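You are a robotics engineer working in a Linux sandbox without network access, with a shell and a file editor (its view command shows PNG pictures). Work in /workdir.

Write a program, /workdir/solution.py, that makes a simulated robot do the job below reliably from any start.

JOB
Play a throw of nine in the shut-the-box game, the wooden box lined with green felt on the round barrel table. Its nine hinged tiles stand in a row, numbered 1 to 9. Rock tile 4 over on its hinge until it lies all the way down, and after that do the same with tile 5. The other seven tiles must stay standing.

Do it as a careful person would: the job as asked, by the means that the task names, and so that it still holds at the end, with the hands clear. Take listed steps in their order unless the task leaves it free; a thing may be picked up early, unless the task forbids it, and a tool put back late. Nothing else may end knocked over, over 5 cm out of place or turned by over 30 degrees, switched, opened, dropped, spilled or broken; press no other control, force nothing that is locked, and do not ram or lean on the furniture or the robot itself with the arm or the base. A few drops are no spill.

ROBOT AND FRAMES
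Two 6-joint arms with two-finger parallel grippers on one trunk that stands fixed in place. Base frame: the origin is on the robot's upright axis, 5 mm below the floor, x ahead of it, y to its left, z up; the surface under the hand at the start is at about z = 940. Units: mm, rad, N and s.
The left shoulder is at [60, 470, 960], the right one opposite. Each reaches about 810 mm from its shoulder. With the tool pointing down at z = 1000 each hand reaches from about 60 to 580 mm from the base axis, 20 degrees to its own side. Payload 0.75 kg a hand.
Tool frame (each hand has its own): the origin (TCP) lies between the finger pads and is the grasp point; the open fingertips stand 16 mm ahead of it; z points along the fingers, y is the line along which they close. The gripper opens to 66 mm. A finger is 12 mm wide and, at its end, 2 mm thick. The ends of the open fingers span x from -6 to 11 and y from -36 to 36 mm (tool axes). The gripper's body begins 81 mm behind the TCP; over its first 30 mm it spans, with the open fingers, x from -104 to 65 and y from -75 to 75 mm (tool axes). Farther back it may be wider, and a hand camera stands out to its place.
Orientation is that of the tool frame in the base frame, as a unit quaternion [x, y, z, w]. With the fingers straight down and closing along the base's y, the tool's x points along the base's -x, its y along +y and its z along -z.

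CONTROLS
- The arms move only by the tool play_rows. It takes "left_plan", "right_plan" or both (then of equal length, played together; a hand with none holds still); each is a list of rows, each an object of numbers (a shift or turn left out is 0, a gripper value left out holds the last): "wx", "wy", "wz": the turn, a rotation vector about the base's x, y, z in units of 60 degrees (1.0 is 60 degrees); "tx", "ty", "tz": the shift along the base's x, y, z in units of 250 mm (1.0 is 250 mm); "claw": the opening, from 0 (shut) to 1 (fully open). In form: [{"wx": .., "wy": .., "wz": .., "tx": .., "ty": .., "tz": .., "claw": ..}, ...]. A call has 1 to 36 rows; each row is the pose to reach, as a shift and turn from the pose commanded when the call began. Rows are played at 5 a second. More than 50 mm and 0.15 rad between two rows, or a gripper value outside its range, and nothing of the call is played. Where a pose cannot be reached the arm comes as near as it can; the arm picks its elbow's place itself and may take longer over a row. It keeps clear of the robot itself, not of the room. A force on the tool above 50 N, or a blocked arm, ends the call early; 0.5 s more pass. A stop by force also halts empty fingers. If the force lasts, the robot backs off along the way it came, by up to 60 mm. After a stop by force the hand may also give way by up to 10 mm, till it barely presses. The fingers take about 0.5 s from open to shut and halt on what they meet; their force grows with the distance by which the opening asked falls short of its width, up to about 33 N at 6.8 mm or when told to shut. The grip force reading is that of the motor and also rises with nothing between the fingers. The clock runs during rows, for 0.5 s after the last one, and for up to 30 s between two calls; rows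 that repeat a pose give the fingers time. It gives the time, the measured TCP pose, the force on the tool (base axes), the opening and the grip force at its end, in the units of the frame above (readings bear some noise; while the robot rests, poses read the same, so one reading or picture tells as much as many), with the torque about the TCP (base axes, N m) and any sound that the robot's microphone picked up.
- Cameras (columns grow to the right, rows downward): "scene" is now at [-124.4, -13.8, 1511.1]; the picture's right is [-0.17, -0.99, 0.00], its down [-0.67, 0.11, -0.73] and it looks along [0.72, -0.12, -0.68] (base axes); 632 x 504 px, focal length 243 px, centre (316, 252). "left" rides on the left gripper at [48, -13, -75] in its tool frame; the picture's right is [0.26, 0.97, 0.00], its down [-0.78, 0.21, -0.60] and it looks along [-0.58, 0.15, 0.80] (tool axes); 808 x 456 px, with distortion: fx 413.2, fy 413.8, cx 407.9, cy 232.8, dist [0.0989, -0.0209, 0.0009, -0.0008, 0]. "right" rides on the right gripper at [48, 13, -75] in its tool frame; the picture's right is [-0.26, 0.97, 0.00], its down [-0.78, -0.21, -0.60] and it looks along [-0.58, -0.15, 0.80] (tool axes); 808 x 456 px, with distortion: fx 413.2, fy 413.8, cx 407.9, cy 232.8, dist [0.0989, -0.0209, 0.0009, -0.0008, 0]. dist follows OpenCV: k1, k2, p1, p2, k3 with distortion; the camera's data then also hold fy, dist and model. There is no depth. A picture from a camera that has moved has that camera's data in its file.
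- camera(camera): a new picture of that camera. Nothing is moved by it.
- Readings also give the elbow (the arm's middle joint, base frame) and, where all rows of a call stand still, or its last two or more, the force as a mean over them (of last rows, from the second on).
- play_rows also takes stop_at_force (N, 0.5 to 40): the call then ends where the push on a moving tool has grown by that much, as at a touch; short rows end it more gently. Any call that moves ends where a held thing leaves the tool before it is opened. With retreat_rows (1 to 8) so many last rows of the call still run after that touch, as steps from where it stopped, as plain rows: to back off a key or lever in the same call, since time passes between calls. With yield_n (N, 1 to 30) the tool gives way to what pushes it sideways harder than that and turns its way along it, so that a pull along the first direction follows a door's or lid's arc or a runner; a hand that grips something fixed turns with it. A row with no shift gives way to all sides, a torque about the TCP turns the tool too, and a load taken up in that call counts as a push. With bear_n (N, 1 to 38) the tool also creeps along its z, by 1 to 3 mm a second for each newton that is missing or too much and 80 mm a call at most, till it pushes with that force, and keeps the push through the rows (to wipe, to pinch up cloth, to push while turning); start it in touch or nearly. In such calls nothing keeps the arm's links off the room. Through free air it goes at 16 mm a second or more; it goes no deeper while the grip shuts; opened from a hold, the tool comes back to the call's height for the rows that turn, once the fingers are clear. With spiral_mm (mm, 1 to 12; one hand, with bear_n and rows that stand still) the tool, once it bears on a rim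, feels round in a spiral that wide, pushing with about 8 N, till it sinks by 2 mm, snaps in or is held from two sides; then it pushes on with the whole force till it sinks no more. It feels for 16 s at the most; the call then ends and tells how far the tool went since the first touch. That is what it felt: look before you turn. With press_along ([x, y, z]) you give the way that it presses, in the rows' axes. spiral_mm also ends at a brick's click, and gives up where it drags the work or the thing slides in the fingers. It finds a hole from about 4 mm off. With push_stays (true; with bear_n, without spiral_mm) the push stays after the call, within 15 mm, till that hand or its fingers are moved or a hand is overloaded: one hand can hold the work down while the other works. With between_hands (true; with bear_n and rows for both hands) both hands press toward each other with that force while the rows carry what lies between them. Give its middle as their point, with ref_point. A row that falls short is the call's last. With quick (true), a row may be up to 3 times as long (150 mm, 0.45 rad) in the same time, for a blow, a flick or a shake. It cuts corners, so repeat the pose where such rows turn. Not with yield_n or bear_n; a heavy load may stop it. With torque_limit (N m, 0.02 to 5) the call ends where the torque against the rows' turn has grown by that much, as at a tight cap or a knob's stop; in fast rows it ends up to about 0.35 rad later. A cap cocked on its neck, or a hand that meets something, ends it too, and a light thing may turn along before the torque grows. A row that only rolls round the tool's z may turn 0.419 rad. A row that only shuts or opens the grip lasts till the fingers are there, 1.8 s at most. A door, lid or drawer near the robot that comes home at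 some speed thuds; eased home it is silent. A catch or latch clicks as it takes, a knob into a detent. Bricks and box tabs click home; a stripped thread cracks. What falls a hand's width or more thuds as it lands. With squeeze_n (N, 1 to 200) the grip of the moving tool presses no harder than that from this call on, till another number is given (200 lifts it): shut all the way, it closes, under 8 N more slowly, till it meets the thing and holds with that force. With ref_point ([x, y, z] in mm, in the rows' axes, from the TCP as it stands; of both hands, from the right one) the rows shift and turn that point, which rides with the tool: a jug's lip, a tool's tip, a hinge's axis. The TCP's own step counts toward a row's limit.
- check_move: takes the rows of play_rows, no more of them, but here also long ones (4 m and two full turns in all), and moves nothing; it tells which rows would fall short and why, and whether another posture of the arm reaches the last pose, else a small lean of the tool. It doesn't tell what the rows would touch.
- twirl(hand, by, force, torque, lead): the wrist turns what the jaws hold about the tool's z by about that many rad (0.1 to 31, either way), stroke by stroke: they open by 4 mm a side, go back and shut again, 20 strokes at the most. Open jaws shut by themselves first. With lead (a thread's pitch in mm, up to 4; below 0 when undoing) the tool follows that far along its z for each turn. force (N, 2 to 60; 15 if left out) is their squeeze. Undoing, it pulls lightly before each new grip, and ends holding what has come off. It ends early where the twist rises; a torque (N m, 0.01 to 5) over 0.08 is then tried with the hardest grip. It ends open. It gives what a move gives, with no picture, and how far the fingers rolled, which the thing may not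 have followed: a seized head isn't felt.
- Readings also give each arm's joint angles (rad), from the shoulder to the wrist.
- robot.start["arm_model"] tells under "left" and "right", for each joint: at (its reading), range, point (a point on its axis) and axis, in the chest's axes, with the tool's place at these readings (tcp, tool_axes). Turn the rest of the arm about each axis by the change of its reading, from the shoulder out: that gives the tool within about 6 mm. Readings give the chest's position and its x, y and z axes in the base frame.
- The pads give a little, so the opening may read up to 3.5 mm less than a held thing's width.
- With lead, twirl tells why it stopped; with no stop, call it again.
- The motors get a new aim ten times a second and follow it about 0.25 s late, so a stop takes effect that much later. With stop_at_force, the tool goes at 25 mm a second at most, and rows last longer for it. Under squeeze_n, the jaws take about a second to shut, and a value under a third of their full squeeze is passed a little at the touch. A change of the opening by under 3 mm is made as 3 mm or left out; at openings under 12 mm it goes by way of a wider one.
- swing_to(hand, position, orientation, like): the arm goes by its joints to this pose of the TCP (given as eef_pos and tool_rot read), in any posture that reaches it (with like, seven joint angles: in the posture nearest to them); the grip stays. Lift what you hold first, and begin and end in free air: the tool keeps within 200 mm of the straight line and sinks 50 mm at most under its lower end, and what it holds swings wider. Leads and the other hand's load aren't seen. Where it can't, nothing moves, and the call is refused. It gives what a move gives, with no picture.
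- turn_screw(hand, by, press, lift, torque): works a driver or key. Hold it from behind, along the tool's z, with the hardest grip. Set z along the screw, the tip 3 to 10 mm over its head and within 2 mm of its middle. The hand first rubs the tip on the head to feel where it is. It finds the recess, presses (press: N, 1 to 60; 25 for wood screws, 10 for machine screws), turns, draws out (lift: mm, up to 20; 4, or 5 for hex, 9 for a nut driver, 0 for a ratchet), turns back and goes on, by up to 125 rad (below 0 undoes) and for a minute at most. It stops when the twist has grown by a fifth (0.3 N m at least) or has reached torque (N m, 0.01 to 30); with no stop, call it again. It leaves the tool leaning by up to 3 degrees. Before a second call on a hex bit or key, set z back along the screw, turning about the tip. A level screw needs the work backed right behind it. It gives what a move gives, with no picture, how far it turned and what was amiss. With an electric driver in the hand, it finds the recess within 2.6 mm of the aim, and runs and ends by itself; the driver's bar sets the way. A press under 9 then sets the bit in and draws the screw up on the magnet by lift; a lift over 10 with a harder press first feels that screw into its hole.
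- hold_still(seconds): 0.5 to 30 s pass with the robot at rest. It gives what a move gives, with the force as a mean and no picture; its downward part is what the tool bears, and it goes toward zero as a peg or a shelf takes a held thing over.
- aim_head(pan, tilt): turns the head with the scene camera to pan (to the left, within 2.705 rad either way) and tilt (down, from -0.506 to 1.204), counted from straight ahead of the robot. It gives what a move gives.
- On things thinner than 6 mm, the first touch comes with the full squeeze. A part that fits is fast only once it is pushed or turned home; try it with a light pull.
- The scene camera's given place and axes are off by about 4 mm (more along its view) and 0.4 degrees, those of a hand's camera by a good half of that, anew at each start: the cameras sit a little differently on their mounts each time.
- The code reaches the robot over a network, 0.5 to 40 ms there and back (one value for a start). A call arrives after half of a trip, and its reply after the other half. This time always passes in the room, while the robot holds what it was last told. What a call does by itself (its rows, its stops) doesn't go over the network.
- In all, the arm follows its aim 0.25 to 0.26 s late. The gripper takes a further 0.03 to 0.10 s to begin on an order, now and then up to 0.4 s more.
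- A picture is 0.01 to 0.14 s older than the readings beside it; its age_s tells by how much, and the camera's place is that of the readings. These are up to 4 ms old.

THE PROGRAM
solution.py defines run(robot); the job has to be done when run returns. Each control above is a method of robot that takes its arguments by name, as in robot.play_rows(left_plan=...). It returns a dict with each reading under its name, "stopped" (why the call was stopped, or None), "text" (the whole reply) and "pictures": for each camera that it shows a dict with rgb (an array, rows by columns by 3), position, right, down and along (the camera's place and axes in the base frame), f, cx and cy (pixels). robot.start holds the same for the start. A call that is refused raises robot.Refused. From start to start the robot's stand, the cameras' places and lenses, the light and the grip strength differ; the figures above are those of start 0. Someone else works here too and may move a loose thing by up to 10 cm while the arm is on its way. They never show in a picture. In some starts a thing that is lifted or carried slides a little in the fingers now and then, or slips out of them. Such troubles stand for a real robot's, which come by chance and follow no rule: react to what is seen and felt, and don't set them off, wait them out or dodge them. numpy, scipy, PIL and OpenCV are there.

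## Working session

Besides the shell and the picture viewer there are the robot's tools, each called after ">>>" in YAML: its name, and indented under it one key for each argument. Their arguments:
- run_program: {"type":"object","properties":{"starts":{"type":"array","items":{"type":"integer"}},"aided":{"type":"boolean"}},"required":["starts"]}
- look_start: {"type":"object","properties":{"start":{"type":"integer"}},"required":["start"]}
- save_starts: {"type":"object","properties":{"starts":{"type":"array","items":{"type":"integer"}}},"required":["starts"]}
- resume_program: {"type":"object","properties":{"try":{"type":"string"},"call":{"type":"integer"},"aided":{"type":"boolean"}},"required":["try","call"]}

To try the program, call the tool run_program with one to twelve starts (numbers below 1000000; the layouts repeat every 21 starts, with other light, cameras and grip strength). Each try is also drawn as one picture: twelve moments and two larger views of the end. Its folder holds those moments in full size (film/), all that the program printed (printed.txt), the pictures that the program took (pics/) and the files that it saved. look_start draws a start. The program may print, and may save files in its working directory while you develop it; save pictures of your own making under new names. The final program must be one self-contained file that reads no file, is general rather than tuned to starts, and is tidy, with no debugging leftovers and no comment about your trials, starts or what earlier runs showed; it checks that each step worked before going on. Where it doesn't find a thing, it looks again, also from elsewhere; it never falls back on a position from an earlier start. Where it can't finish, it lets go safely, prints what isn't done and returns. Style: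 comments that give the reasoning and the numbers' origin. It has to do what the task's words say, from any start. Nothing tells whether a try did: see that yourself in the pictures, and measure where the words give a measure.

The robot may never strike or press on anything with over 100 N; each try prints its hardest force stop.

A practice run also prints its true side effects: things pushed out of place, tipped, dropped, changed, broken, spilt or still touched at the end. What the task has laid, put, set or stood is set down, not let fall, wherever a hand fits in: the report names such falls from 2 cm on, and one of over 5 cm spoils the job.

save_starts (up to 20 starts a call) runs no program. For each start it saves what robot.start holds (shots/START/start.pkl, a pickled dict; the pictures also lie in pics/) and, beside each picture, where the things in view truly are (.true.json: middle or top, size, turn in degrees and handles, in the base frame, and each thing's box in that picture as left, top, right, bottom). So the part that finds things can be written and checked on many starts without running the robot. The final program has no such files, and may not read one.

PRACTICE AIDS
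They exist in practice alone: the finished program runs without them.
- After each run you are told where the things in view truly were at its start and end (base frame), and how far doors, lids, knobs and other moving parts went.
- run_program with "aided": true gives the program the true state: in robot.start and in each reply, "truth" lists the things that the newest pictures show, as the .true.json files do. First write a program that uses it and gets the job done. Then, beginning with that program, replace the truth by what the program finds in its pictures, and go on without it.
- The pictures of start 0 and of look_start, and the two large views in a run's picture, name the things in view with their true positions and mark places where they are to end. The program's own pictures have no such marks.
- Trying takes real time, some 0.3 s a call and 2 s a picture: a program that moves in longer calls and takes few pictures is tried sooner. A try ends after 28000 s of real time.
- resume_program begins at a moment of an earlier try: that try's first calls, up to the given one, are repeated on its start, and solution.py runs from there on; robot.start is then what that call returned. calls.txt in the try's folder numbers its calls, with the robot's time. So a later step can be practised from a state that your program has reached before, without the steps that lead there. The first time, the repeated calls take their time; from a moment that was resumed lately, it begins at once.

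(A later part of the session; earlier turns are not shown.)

View /tmp/m.png

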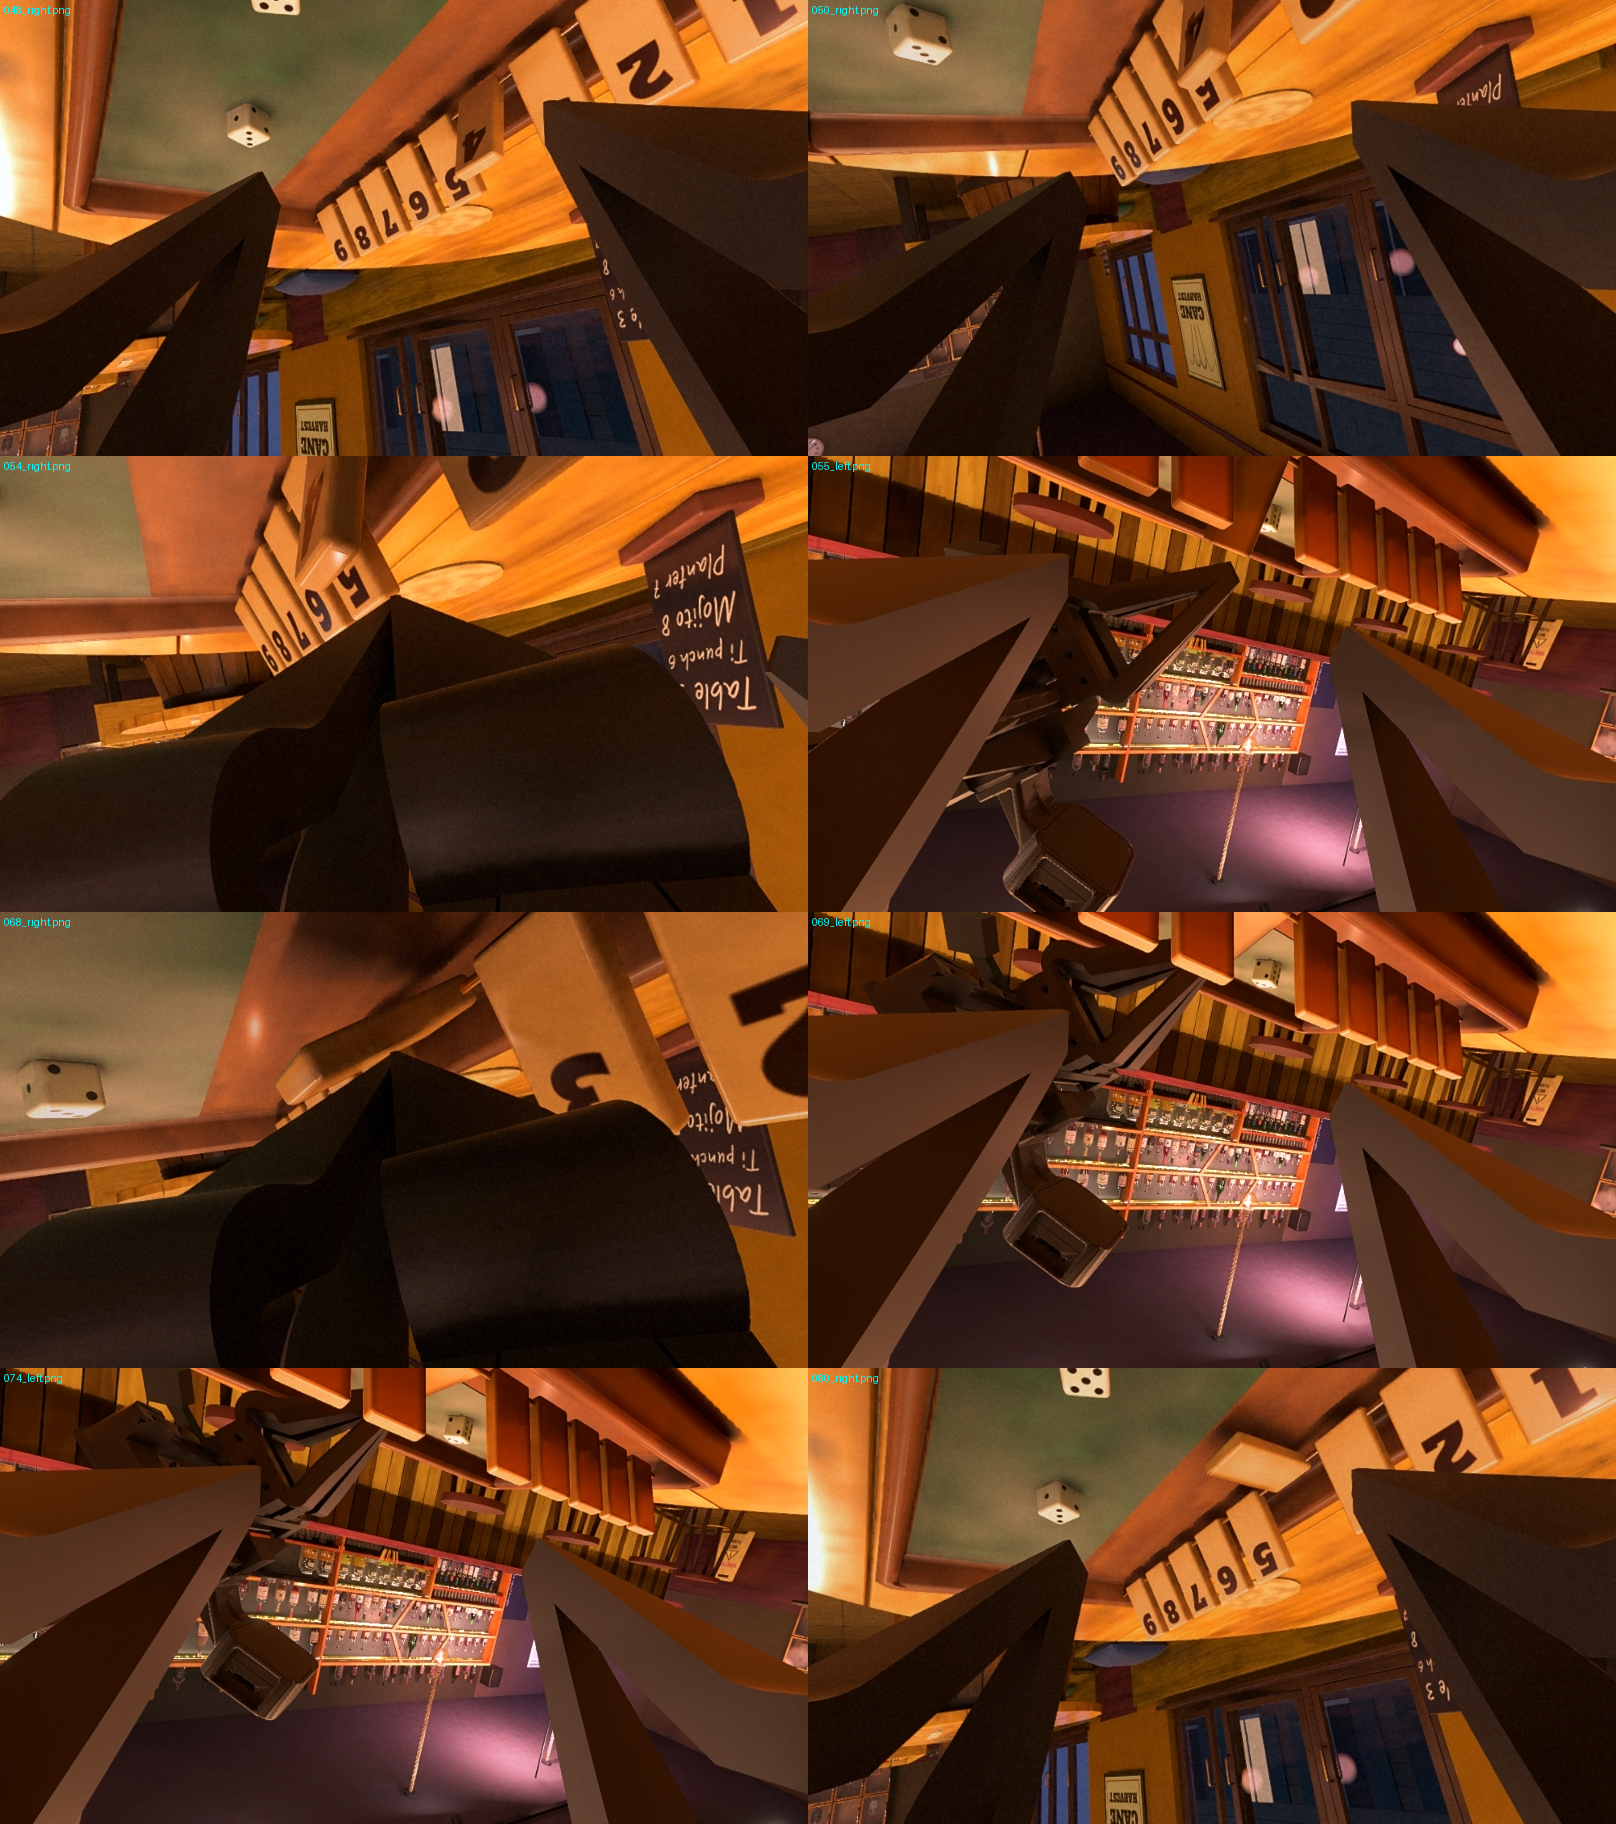

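```bash
cd /workdir; ls -R dev runs | head -100; cat dev/head.py; cat dev/kin.py; cat dev/vis0.py
```

```text
dev:
clear.py
e1.py
e2.py
e3.py
e4.py
e5.py
e6.py
head.py
kin.py
mont.py
tr.py
vis0.py
zoom.py

runs:
002_start1
003_start1
004_start1
005_start1
006_start1
007_start1

runs/002_start1:
calls.txt
film
film.png
log.pkl
pics
printed.txt
solution.py

runs/002_start1/film:
00_0s.png
01_0s.png
02_7s.png
03_7s.png
04_14s.png
05_14s.png
06_21s.png
07_21s.png
08_21s.png
09_21s.png
10_21s.png
11_21s.png

runs/002_start1/pics:
000_left.json
000_left.png
000_right.json
000_right.png
000_scene.json
000_scene.png
002_right.json
002_right.png
006_left.json
006_left.png
008_left.json
008_left.png
012_right.json
012_right.png
014_right.json
014_right.png
016_right.json
016_right.png
019_left.json
019_left.png
020_scene.json
020_scene.png

runs/003_start1:
calls.txt
film
film.png
log.pkl
pics
printed.txt
solution.py

runs/003_start1/film:
00_0s.png
01_0s.png
02_6s.png
03_6s.png
04_6s.png
05_13s.png
06_13s.png
07_14s.png
08_14s.png
09_14s.png
10_14s.png
11_14s.png

runs/003_start1/pics:
000_left.json
000_left.png
000_right.json
000_right.png
000_scene.json
000_scene.png
import numpy as np, pickle, json
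from scipy.spatial.transform import Rotation as Ro
np.set_printoptions(precision=1, suppress=True, linewidth=160)
def Rz(a): return Ro.from_rotvec([0,0,a]).as_matrix()
def tool(az, th, roll=0.0):
    az,th,roll=np.radians([az,th,roll])
    z=np.array([np.sin(th)*np.cos(az),np.sin(th)*np.sin(az),-np.cos(th)])
    y=np.array([-np.sin(az),np.cos(az),0]); x=np.cross(y,z)
    return np.c_[x,y,z]@Rz(roll)
class Arm:
    def __init__(s,robot,hand):
        s.r=robot; s.h=hand; s.last=robot.start
        s.p,s.R=s.meas()
    def meas(s):
        return np.array(s.last[s.h+'_eef_pos']),Ro.from_quat(s.last[s.h+'_tool_rot']).as_matrix()
    def go(s,p=None,R=None,claw=None,step=40,hold=1,**kw):
        p=s.p if p is None else np.array(p,float); R=s.R if R is None else R
        d=p-s.p; w=Ro.from_matrix(R@s.R.T).as_rotvec()
        n=int(max(1,np.ceil(np.linalg.norm(d)/step),np.ceil(np.linalg.norm(w)/0.12)))
        rows=[]
        for f in list(np.arange(1,n+1)/n)+[1]*hold:
            row=dict(zip(['tx','ty','tz','wx','wy','wz'],map(float,np.r_[d*f/250,w*f/(np.pi/3)])))
            if claw is not None: row['claw']=claw
            rows.append(row)
        s.last=s.r.play_rows(**{s.h+'_plan':rows},**kw)
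        s.p,s.R=p,R
        mp,mR=s.meas()
        print(s.h,'cmd',p,'err',mp-p,'rot',np.degrees(Ro.from_matrix(mR@R.T).as_rotvec()),'F',s.last[s.h+'_wrist_force'],'stop',s.last['stopped'],'q',s.last[s.h+'_joint angles'],list(s.last['pictures']))
        return s.last
def boxpose(tr):
    t={x['name']:x for x in (tr['things'] if isinstance(tr,dict) else tr)}
    g=t['dice game']
    piv=np.array([x['pivot'] for n,x in t.items() if 'tile' in n])
    yaw=np.arctan(np.polyfit(piv[:,0],piv[:,1],1)[0])
    o=np.array(g['centre']); o[2]=g['foot_top_z'][0]
    return o,yaw
def angles(r):
    tr=r.get('truth') or []
    return {x['name'].split()[1]:x['now'] for x in (tr['things'] if isinstance(tr,dict) else tr) if 'tile' in x['name']}
LOG=[]
def snap(robot,cam,tag=''):
    r=robot.camera(camera=cam); r=dict(r); r['tag']=tag; r['cam']=cam; LOG.append(r)
    print('pic',len(LOG)-1,cam,tag,angles(r))
    return r
def dump(robot):
    pickle.dump({'start':dict(robot.start),'log':LOG},open('log.pkl','wb'))
import pickle, json, numpy as np
from scipy.spatial.transform import Rotation as Ro
def load(s): return pickle.load(open(f'/workdir/shots/{s}/start.pkl','rb'))
def truth(s):
    t={}
    for c in ['scene','right','left']:
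        for x in json.load(open(f'/workdir/shots/{s}/pics/000_{c}.true.json'))['things']:
            t[x['name']]=x
    g=t['dice game']
    piv=np.array([x['pivot'] for n,x in t.items() if 'tile' in n])
    yaw=np.arctan(np.polyfit(piv[:,0],piv[:,1],1)[0])
    o=np.array(g['centre']); o[2]=g['foot_top_z'][0]
    return o,yaw
def Rz(a): return Ro.from_rotvec([0,0,a]).as_matrix()
import numpy as np, cv2, pickle
from scipy.spatial.transform import Rotation as Ro
from scipy.optimize import least_squares
from scipy.ndimage import map_coordinates
np.set_printoptions(precision=2,suppress=True,linewidth=170)
def Rz(a): return Ro.from_rotvec([0,0,a]).as_matrix()
def camR(p): 
    M=np.c_[p['right'],p['down'],p['along']]; u,_,v=np.linalg.svd(M); return u@v
def proj(p,Pc):
    x=Pc[...,0]/Pc[...,2]; y=Pc[...,1]/Pc[...,2]
    if 'dist' in p:
        k1,k2,p1,p2,k3=p['dist']; r2=np.minimum(x*x+y*y,3); f=1+k1*r2+k2*r2**2+k3*r2**3
        x,y=x*f+2*p1*x*y+p2*(r2+2*x*x), y*f+p1*(r2+2*y*y)+2*p2*x*y
    return np.stack([p['f']*x+p['cx'],p.get('fy',p['f'])*y+p['cy']],-1)
D0=dict(w=26,t=6,l0=-3,l1=45,r=1.0,wall=10,wr=4.,h=30,felt=10,fz=8,wx=170,wy=100)
def tile_box(n,ang,D):
    a=np.radians(20-ang); u=np.array([0,np.sin(a),np.cos(a)]); v=np.array([0,np.cos(a),-np.sin(a)])
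    return np.array([34.*(n-5),60,22])+u*(D['l0']+D['l1'])/2, np.c_[[1,0,0],v,u], np.array([D['w'],D['t'],D['l1']-D['l0']])/2
def walls(D):
    out=[]
    for s in(-1,1):
        out.append((np.array([0,s*(D['wy']-D['wall']/2),D['h']/2]),np.eye(3),np.array([D['wx'],D['wall']/2,D['h']/2])))
        out.append((np.array([s*(D['wx']-D['wall']/2),0,D['h']/2]),np.eye(3),np.array([D['wall']/2,D['wy'],D['h']/2])))
    return out
def box_edges(b,r,c,axes,ns,margin,creases=True,top_only=False):
    o,A,h=b; P=[];T=[];V=[]
    for k in axes:
        i,j=(k+1)%3,(k+2)%3
        for si in(-1,1):
            for sj in(-1,1):
                n1,n2,t=A[:,i]*si,A[:,j]*sj,A[:,k]
                if top_only and (n1+n2)[2]<0: continue
                m=o+n1*(h[i]-r)+n2*(h[j]-r)
                v=c-m; v=v-t*(v@t); d=np.linalg.norm(v); v/=d
                f1,f2=v@n1>r/d,v@n2>r/d
                if f1 and f2: off=(n1+n2)/2**.5; ok=creases and min(v@n1,v@n2)>0.25
                else:
                    off=np.cross(t,v); off*=np.sign(off@(n1+n2)); ok=f1 or f2
                s=np.linspace(-1,1,ns[k])*(h[k]-margin)
                P.append(m+off*r+s[:,None]*t); T.append(np.tile(t,(ns[k],1))); V.append(np.full(ns[k],ok))
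    return np.vstack(P),np.vstack(T),np.concatenate(V)
def model(c,ang,D):
    P=[];T=[];V=[];G=[]
    def add(p,t,v,g): P.append(p);T.append(t);V.append(v);G.append(np.full(len(p),g))
    tiles=[tile_box(n,ang[n-1],D) for n in range(1,10)]; W=walls(D)
    for n,b in enumerate(tiles): add(*box_edges(b,D['r'],c,(0,2),{0:5,2:9},3),n+1)
    for k,b in enumerate(W): add(*box_edges(b,D['wr'],c,(k%2,),{0:40,1:24},14,False,True),10)
    def line(a,b,n,g):
        a,b=np.array(a,float),np.array(b,float); add(np.linspace(a,b,n),np.tile((b-a)/np.linalg.norm(b-a),(n,1)),np.ones(n,bool),g)
    ix,iy=D['wx']-D['wall'],D['wy']-D['wall']
    line((-150,D['felt'],D['fz']),(150,D['felt'],D['fz']),40,11)
    line((-150,-iy,D['fz']),(150,-iy,D['fz']),40,12)
    for s in(-1,1):
        line((s*ix,-80,D['fz']),(s*ix,5,D['fz']),12,12)
        line((s*D['wx'],-88,0),(s*D['wx'],88,0),24,13)
        line((-155,s*D['wy'],0),(155,s*D['wy'],0),40,13)
    P,T,V,G=np.vstack(P),np.vstack(T),np.concatenate(V),np.concatenate(G)
    for (o,A,h),r in [(b,0.7) for b in tiles]+[(b,1.6) for b in W]:
        p=(P-o)@A; d=(c-P)@A; hh=h-r
        with np.errstate(divide='ignore',invalid='ignore'):
            a,b=(-hh-p)/d,(hh-p)/d
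        lo,hi=np.minimum(a,b).max(1),np.maximum(a,b).min(1)
        V&=~((lo<hi)&(hi>0)&(lo<1))
    return P,T,V,G
def grads(rgb,s=1.0):
    I=cv2.GaussianBlur(np.log(rgb.astype(np.float32)+20),(0,0),s)
    return cv2.Sobel(I,-1,1,0)/8,cv2.Sobel(I,-1,0,1)/8
def match(p,g,R,c,P,T,V,w):
    Pc=(P-c)@R; ok=V&(Pc[:,2]>20)
    uv=proj(p,Pc); t=proj(p,(P+T*.5-c)@R)-uv; t/=np.linalg.norm(t,axis=1)[:,None]; n=np.c_[-t[:,1],t[:,0]]
    H,Wd=p['rgb'].shape[:2]; ok&=(uv>3).all(1)&(uv<[Wd-3,H-3]).all(1)
    s=np.arange(-3*w,3*w+.01,.5)
    xy=(uv[:,None]+s[None,:,None]*n[:,None]-0.5).astype(np.float32)
    gx,gy=[cv2.remap(a,xy[...,0],xy[...,1],cv2.INTER_LINEAR) for a in g]
    en=np.linalg.norm(gx*n[:,0,None,None]+gy*n[:,1,None,None],axis=2); et=np.linalg.norm(gx*t[:,0,None,None]+gy*t[:,1,None,None],axis=2)
    pk=np.zeros_like(en,bool); pk[:,1:-1]=(en[:,1:-1]>=en[:,2:])&(en[:,1:-1]>en[:,:-2])
    q=pk*en**2/(en**2+(4*et)**2+.02**2)
    sc=q*np.exp(-s**2/2/w**2); k=sc.argmax(1); wt=sc.max(1)*ok
    return uv+s[k][:,None]*n,n,wt,ok,uv
def draw(p,R,c,ang,D,fn=None):
    P,T,V,G=model(c,ang,D); Pc=(P-c)@R; ok=V&(Pc[:,2]>20)
    im=cv2.resize(p['rgb'],None,fx=2,fy=2,interpolation=cv2.INTER_CUBIC)
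    for u in proj(p,Pc)[ok]: cv2.circle(im,(int(np.clip(u[0]*2,-9,9999)),int(np.clip(u[1]*2,-9,9999))),1,(0,255,255),-1)
    return im
def prior(p,o,yaw):
    B=Rz(yaw); return B.T@camR(p),B.T@(np.array(p['position'])-o)
def pnp(p,R,c,P,uv):
    f=lambda x:np.r_[(proj(p,(np.array(P,float)-c-x[3:])@(Ro.from_rotvec(x[:3]).as_matrix()@R))-uv).ravel(),x[:3]*10,x[3:]*.05]
    x=least_squares(f,np.zeros(6)).x; return Ro.from_rotvec(x[:3]).as_matrix()@R,c+x[3:]
def refine(p,R,c,ang,D,ws=(5,4,3,2,2,1.5)):
    g=grads(p['rgb'])
    for w in ws:
        P,T,V,G=model(c,ang,D); q,n,wt,ok,_=match(p,g,R,c,P,T,V,w); k=wt>0.02
        f=lambda x:np.r_[((proj(p,(P[k]-c-x[3:])@(Ro.from_rotvec(x[:3]).as_matrix()@R))-q[k])*n[k]).sum(1)*np.sqrt(wt[k]),x[:3]*10,x[3:]*.05]
        x=least_squares(f,np.zeros(6),loss='cauchy',f_scale=w/2).x; R,c=Ro.from_rotvec(x[:3]).as_matrix()@R,c+x[3:]
    return R,c,wt.sum()/ok.sum()
def getpic(run,i):
    r=pickle.load(open(f'/workdir/runs/{run}/log.pkl','rb'))['log'][i]; return r['pictures'][r['cam']],r
def tp(n,sx,l,t,ang=0):
    a=np.radians(20-ang); return np.array([34*(n-5)+sx,60+l*np.sin(a)+t*np.cos(a),22+l*np.cos(a)-t*np.sin(a)])
```

```bash
cd /workdir; for f in dev/e4.py dev/e5.py dev/e6.py dev/clear.py dev/tr.py dev/mont.py dev/zoom.py; do echo "=== $f"; cat $f; done
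```

```text
=== dev/e4.py
def run(robot):
    o,yaw=boxpose(robot.start['truth']); B=Rz(yaw); print(o,np.degrees(yaw))
    r=Arm(robot,'right'); l=Arm(robot,'left')
    W=lambda *p:o+B@np.array(p,float)
    def tip(a,p,R,**k):
        x=a.go(W(*p)-16*R[:,2],R,**k); mp,mR=a.meas()
        print('   tip',B.T@(mp+16*mR[:,2]-o),{k:v for k,v in angles(x).items() if abs(v)>0.05},[t['centre'] for t in x['truth'] if t['name']=='dice game']); return x
    tip(r,(-50,-40,125),tool(60,38)); snap(robot,'right')
    R=tool(-58,62)
    tip(l,(-80,190,120),tool(-58,45)); snap(robot,'left')
    tip(l,(-60,160,75),R); snap(robot,'left')
    tip(l,(-45,130,65),R); snap(robot,'left')
    tip(l,(-37,115,65),R,claw=0,hold=4); snap(robot,'left');snap(robot,'right')
    for y in (100,90,80,70,60,50,40):
        tip(l,(-30,y,65),R)
        if y in (90,70,50): snap(robot,'left');snap(robot,'right')
    robot.hold_still(seconds=1)
    snap(robot,'right')
    dump(robot)
=== dev/e5.py
def run(robot):
    o,yaw=boxpose(robot.start['truth']); B=Rz(yaw); print(o,np.degrees(yaw))
    r=Arm(robot,'right'); l=Arm(robot,'left')
    W=lambda *p:o+B@np.array(p,float)
    def tip(a,p,R,**k):
        x=a.go(W(*p)-16*R[:,2],R,**k); mp,mR=a.meas()
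        print('   tip',B.T@(mp+16*mR[:,2]-o),x[a.h+'_grip_width'],{k:v for k,v in angles(x).items() if abs(v)>0.05},[(t['centre'],t['yaw']) for t in x['truth'] if t['name']=='dice game'],x['right_wrist_force'],x.get('sound')); return x
    R=tool(np.degrees(yaw),30)
    tip(r,(-40,-95,100),R); snap(robot,'right')
    tip(r,(-10,-95,50),R); snap(robot,'right')
    tip(r,(-10,-95,50),R,claw=0.5,hold=3)
    tip(r,(-5,-95,12),R,step=10); snap(robot,'right')
    tip(r,(-5,-95,12),R,claw=0,hold=4); snap(robot,'right');snap(robot,'scene')
    R=tool(-58,62)
    tip(l,(-80,190,120),tool(-58,45))
    tip(l,(-60,160,75),R,claw=0)
    tip(l,(-45,130,65),R)
    for y in (100,90,85,80,75,70,65,60,55,50,45,40):
        tip(l,(-36,y,63),R)
        if y in (90,70,55,40): snap(robot,'left');snap(robot,'right')
    robot.hold_still(seconds=1)
    dump(robot)
=== dev/e6.py
def run(robot):
    o,yaw=np.array([616.,-68,939]),np.radians(2.2); B=Rz(yaw)
    r=Arm(robot,'right'); l=Arm(robot,'left')
    W=lambda *p:o+B@np.array(p,float)
    def cur(a):
        mp,mR=a.meas(); return B.T@(mp+16*mR[:,2]-o)
    def tip(a,p,R,**k):
        x=a.go(W(*p)-16*R[:,2],R,**k)
        print('   tip',cur(a),{k:v for k,v in angles(x).items() if abs(v)>0.05},[(t['centre'],t['yaw']) for t in x['truth'] if t['name']=='dice game']); return x
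    def servo(a,p):
        x=a.go(a.p+B@(np.array(p)-cur(a)))
        print('   tip',np.array(p),cur(a),{k:v for k,v in angles(x).items() if abs(v)>0.05},[(t['centre'],t['yaw']) for t in x['truth'] if t['name']=='dice game']); return x
    l.go(l.p+[-15,15,50]); l.go(l.p+[-50,80,10],claw=1); snap(robot,'left')
    r.go(claw=.5,hold=3); r.go(r.p+[0,0,100])
    tip(r,(-80,-50,125),tool(55,38),claw=1); snap(robot,'right')
    R=tool(42,50)
    tip(r,(-60,10,100),R); snap(robot,'right')
    tip(r,(-45,30,92),R,claw=0,hold=3); snap(robot,'right')
    off=np.array([2,-9,-4.])
    servo(r,np.array([-30,60,80])+off); snap(robot,'right'); snap(robot,'left')
    for ang in (36,36,36,44,52,60,68,76,84,92,100,108,108):
        a=np.radians(ang-20-4.4); p=np.array([-30,60-45*np.sin(a)+8,22+45*np.cos(a)-3])
        servo(r,p+off)
        if ang in (52,76,100): snap(robot,'right'); snap(robot,'left')
    r.go(r.p+[0,0,70])
    tip(r,(-80,-50,125),tool(55,38),claw=1); snap(robot,'right')
    dump(robot)
=== dev/clear.py
import sys; sys.path.insert(0,'/workdir/dev')
from kin import *
from head import tool
# finger surface points, tool frame, origin at the near(+x) corner of the tip
def finger(hull=True):
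    P=[]
    for s in np.arange(0,70,1.5):
        xl=(0.36 if hull else 0.27)*s; xu=-11-0.26*s; y=2+(0.35 if hull else .32)*s
        for a in np.linspace(0,1,9):
            P+=[(xl,-y+2*y*a,-s),(xu,-y+2*y*a,-s),(xu+(xl-xu)*a,y,-s),(xu+(xl-xu)*a,-y,-s)]
    return np.array(P)
F=finger()
def sd(P,n,ang):
    a=np.radians(20-ang); u=np.array([0,np.sin(a),np.cos(a)]); v=np.array([0,np.cos(a),-np.sin(a)])
    q=np.abs((P-np.array([34.*n,60,22])-21*u)@np.c_[[1,0,0],v,u])-[13,3.5,24]
    return (np.linalg.norm(np.maximum(q,0),axis=1)+np.minimum(q.max(1),0)).min()
def contact(R,ang,x,r):
    a=np.radians(20-ang); u=np.array([0,np.sin(a),np.cos(a)]); v=np.array([0,np.cos(a),-np.sin(a)])
    Q=F@R.T; p=np.array([x,60,22])+r*u+3.5*v
    while sd(Q+p,0,ang)<-0.1: p=p+0.25*v
    return Q+p
if __name__=='__main__':
  for az,th in [(-41,66),(-45,55),(-45,45),(-45,32),(-55,70),(-55,60),(-55,50),(-65,65),(-65,55),(-75,65),(-90,65)]:
    for roll in (-30,0,30):
        R=tool(az,th,roll)
        print(az,th,roll,' '.join('r%d:'%r+str([round(float(min(sd(contact(R,a,x,r),-1,0),sd(contact(R,a,x,r),1,0)))) for a in(0,20,30,40,50,60)]) for x,r in((6,37),(6,41))))
=== dev/tr.py
import sys; sys.path.insert(0,'/workdir/dev')
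from kin import *
import cv2
from scipy.optimize import least_squares
np.set_printoptions(precision=2,suppress=True,linewidth=160)
N={'one':1,'two':2,'three':3,'four':4,'five':5,'six':6,'seven':7,'eight':8,'nine':9}
def camR(p): 
    M=np.c_[p['right'],p['down'],p['along']]; u,_,v=np.linalg.svd(M); return u@v
def proj(p,Pc):
    x=Pc[:,0]/Pc[:,2]; y=Pc[:,1]/Pc[:,2]
    if 'dist' in p:
        k1,k2,p1,p2,k3=p['dist']; r2=x*x+y*y; f=1+k1*r2+k2*r2**2+k3*r2**3
        x,y=x*f+2*p1*x*y+p2*(r2+2*x*x), y*f+p1*(r2+2*y*y)+2*p2*x*y
    return np.c_[p['f']*x+p['cx'],p.get('fy',p['f'])*y+p['cy']]
def tilepts(n,ang,dims):
    w,t0,t1,l0,l1=dims
    a=np.radians(20-ang); u=np.array([0,np.sin(a),np.cos(a)]); v=np.array([0,np.cos(a),-np.sin(a)])
    return np.array([np.array([34*(n-5)+i*w/2,60,22])+u*l+v*t for i in(-1,1) for l in(l0,l1) for t in(t0,t1)])
def bbox(uv): return np.r_[uv.min(0),uv.max(0)]
def res_pic(p,things,o,yaw,x,dims):
    R=Ro.from_rotvec(x[:3]).as_matrix()@camR(p); c=np.array(p['position'])+x[3:]
    B=Rz(yaw); out=[]
    for t in things:
        if 'box' not in t: continue
        if 'tile' in t['name']: P=o+tilepts(N[t['name'].split()[1]],t['now'],dims)@B.T
        elif t['name'] in('die','dice game'):
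            s=np.array(t['size'])/2
            P=np.array([[i,j,k] for i in(-1,1) for j in(-1,1) for k in(-1,1)])*s
            P=(np.array(t['centre'])+P@Rz(np.radians(t['yaw'])).T) if t['name']=='die' else o+[0,0,15]+P@B.T
        else: continue
        Pc=(P-c)@R
        if Pc[:,2].min()<20: continue
        b=np.array(t['box'],float); r=bbox(proj(p,Pc))-b
        ok=(b>-30)&(b<np.array([840,490,840,490]))
        out+=list(r[ok]*(1 if 'tile' in t['name'] else .5))
    return np.array(out)
if __name__=='__main__':
    D=[]
    for s in range(20):
        d=load(s); o,yaw=truth(s)
        D.append((d['pictures']['right'],json.load(open(f'/workdir/shots/{s}/pics/000_right.true.json'))['things'],o,yaw))
    L=pickle.load(open('/workdir/runs/002_start1/log.pkl','rb'))['log']; o,yaw=truth(1)
    for k in (5,6): D.append((L[k]['pictures'][L[k]['cam']],L[k]['truth'],o,yaw))
    f=lambda z:np.concatenate([res_pic(*d,z[5+6*i:11+6*i],z[:5]) for i,d in enumerate(D)])
    z=least_squares(f,np.r_[30,-4,4,-4,46,np.zeros(6*len(D))],loss='soft_l1',x_scale=np.r_[np.ones(5),np.tile([.01,.01,.01,1,1,1],len(D))])
    print(z.x[:5],np.sqrt(np.mean(z.fun**2)))
    for i in range(len(D)):
        x=z.x[5+6*i:11+6*i]; print(i,np.degrees(x[:3]),x[3:],np.std(res_pic(*D[i],x,z.x[:5])).round(2))
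=== dev/mont.py
import sys, numpy as np
from PIL import Image, ImageDraw
out=sys.argv[1]; cols=int(sys.argv[2]); fs=sys.argv[3:]
ims=[Image.open(f).convert('RGB') for f in fs]
w=max(i.width for i in ims); h=max(i.height for i in ims)
M=Image.new('RGB',(w*cols,h*((len(ims)+cols-1)//cols)))
for k,(i,f) in enumerate(zip(ims,fs)):
    ImageDraw.Draw(i).text((4,4),f[-40:],fill=(0,255,255))
    M.paste(i,(w*(k%cols),h*(k//cols)))
M.save(out)
=== dev/zoom.py
import sys
from PIL import Image, ImageDraw
import numpy as np
ims=[]
for f in sys.argv[1:]:
    a=np.array(Image.open(f).convert('RGB'))[:300]/255.
    im=Image.fromarray((a**0.8*255).astype('uint8')).resize((1616,600),Image.BICUBIC)
    d=ImageDraw.Draw(im)
    for x in range(0,808,50):
        d.text((2*x+2,2),str(x))
        for y in range(0,456,50): d.ellipse([2*x-1,2*y-1,2*x+1,2*y+1],fill=(0,255,255))
    for y in range(0,456,50): d.text((2,2*y+2),str(y))
    ims.append(np.array(im))
Image.fromarray(np.vstack(ims)).save('/tmp/z.png')
```

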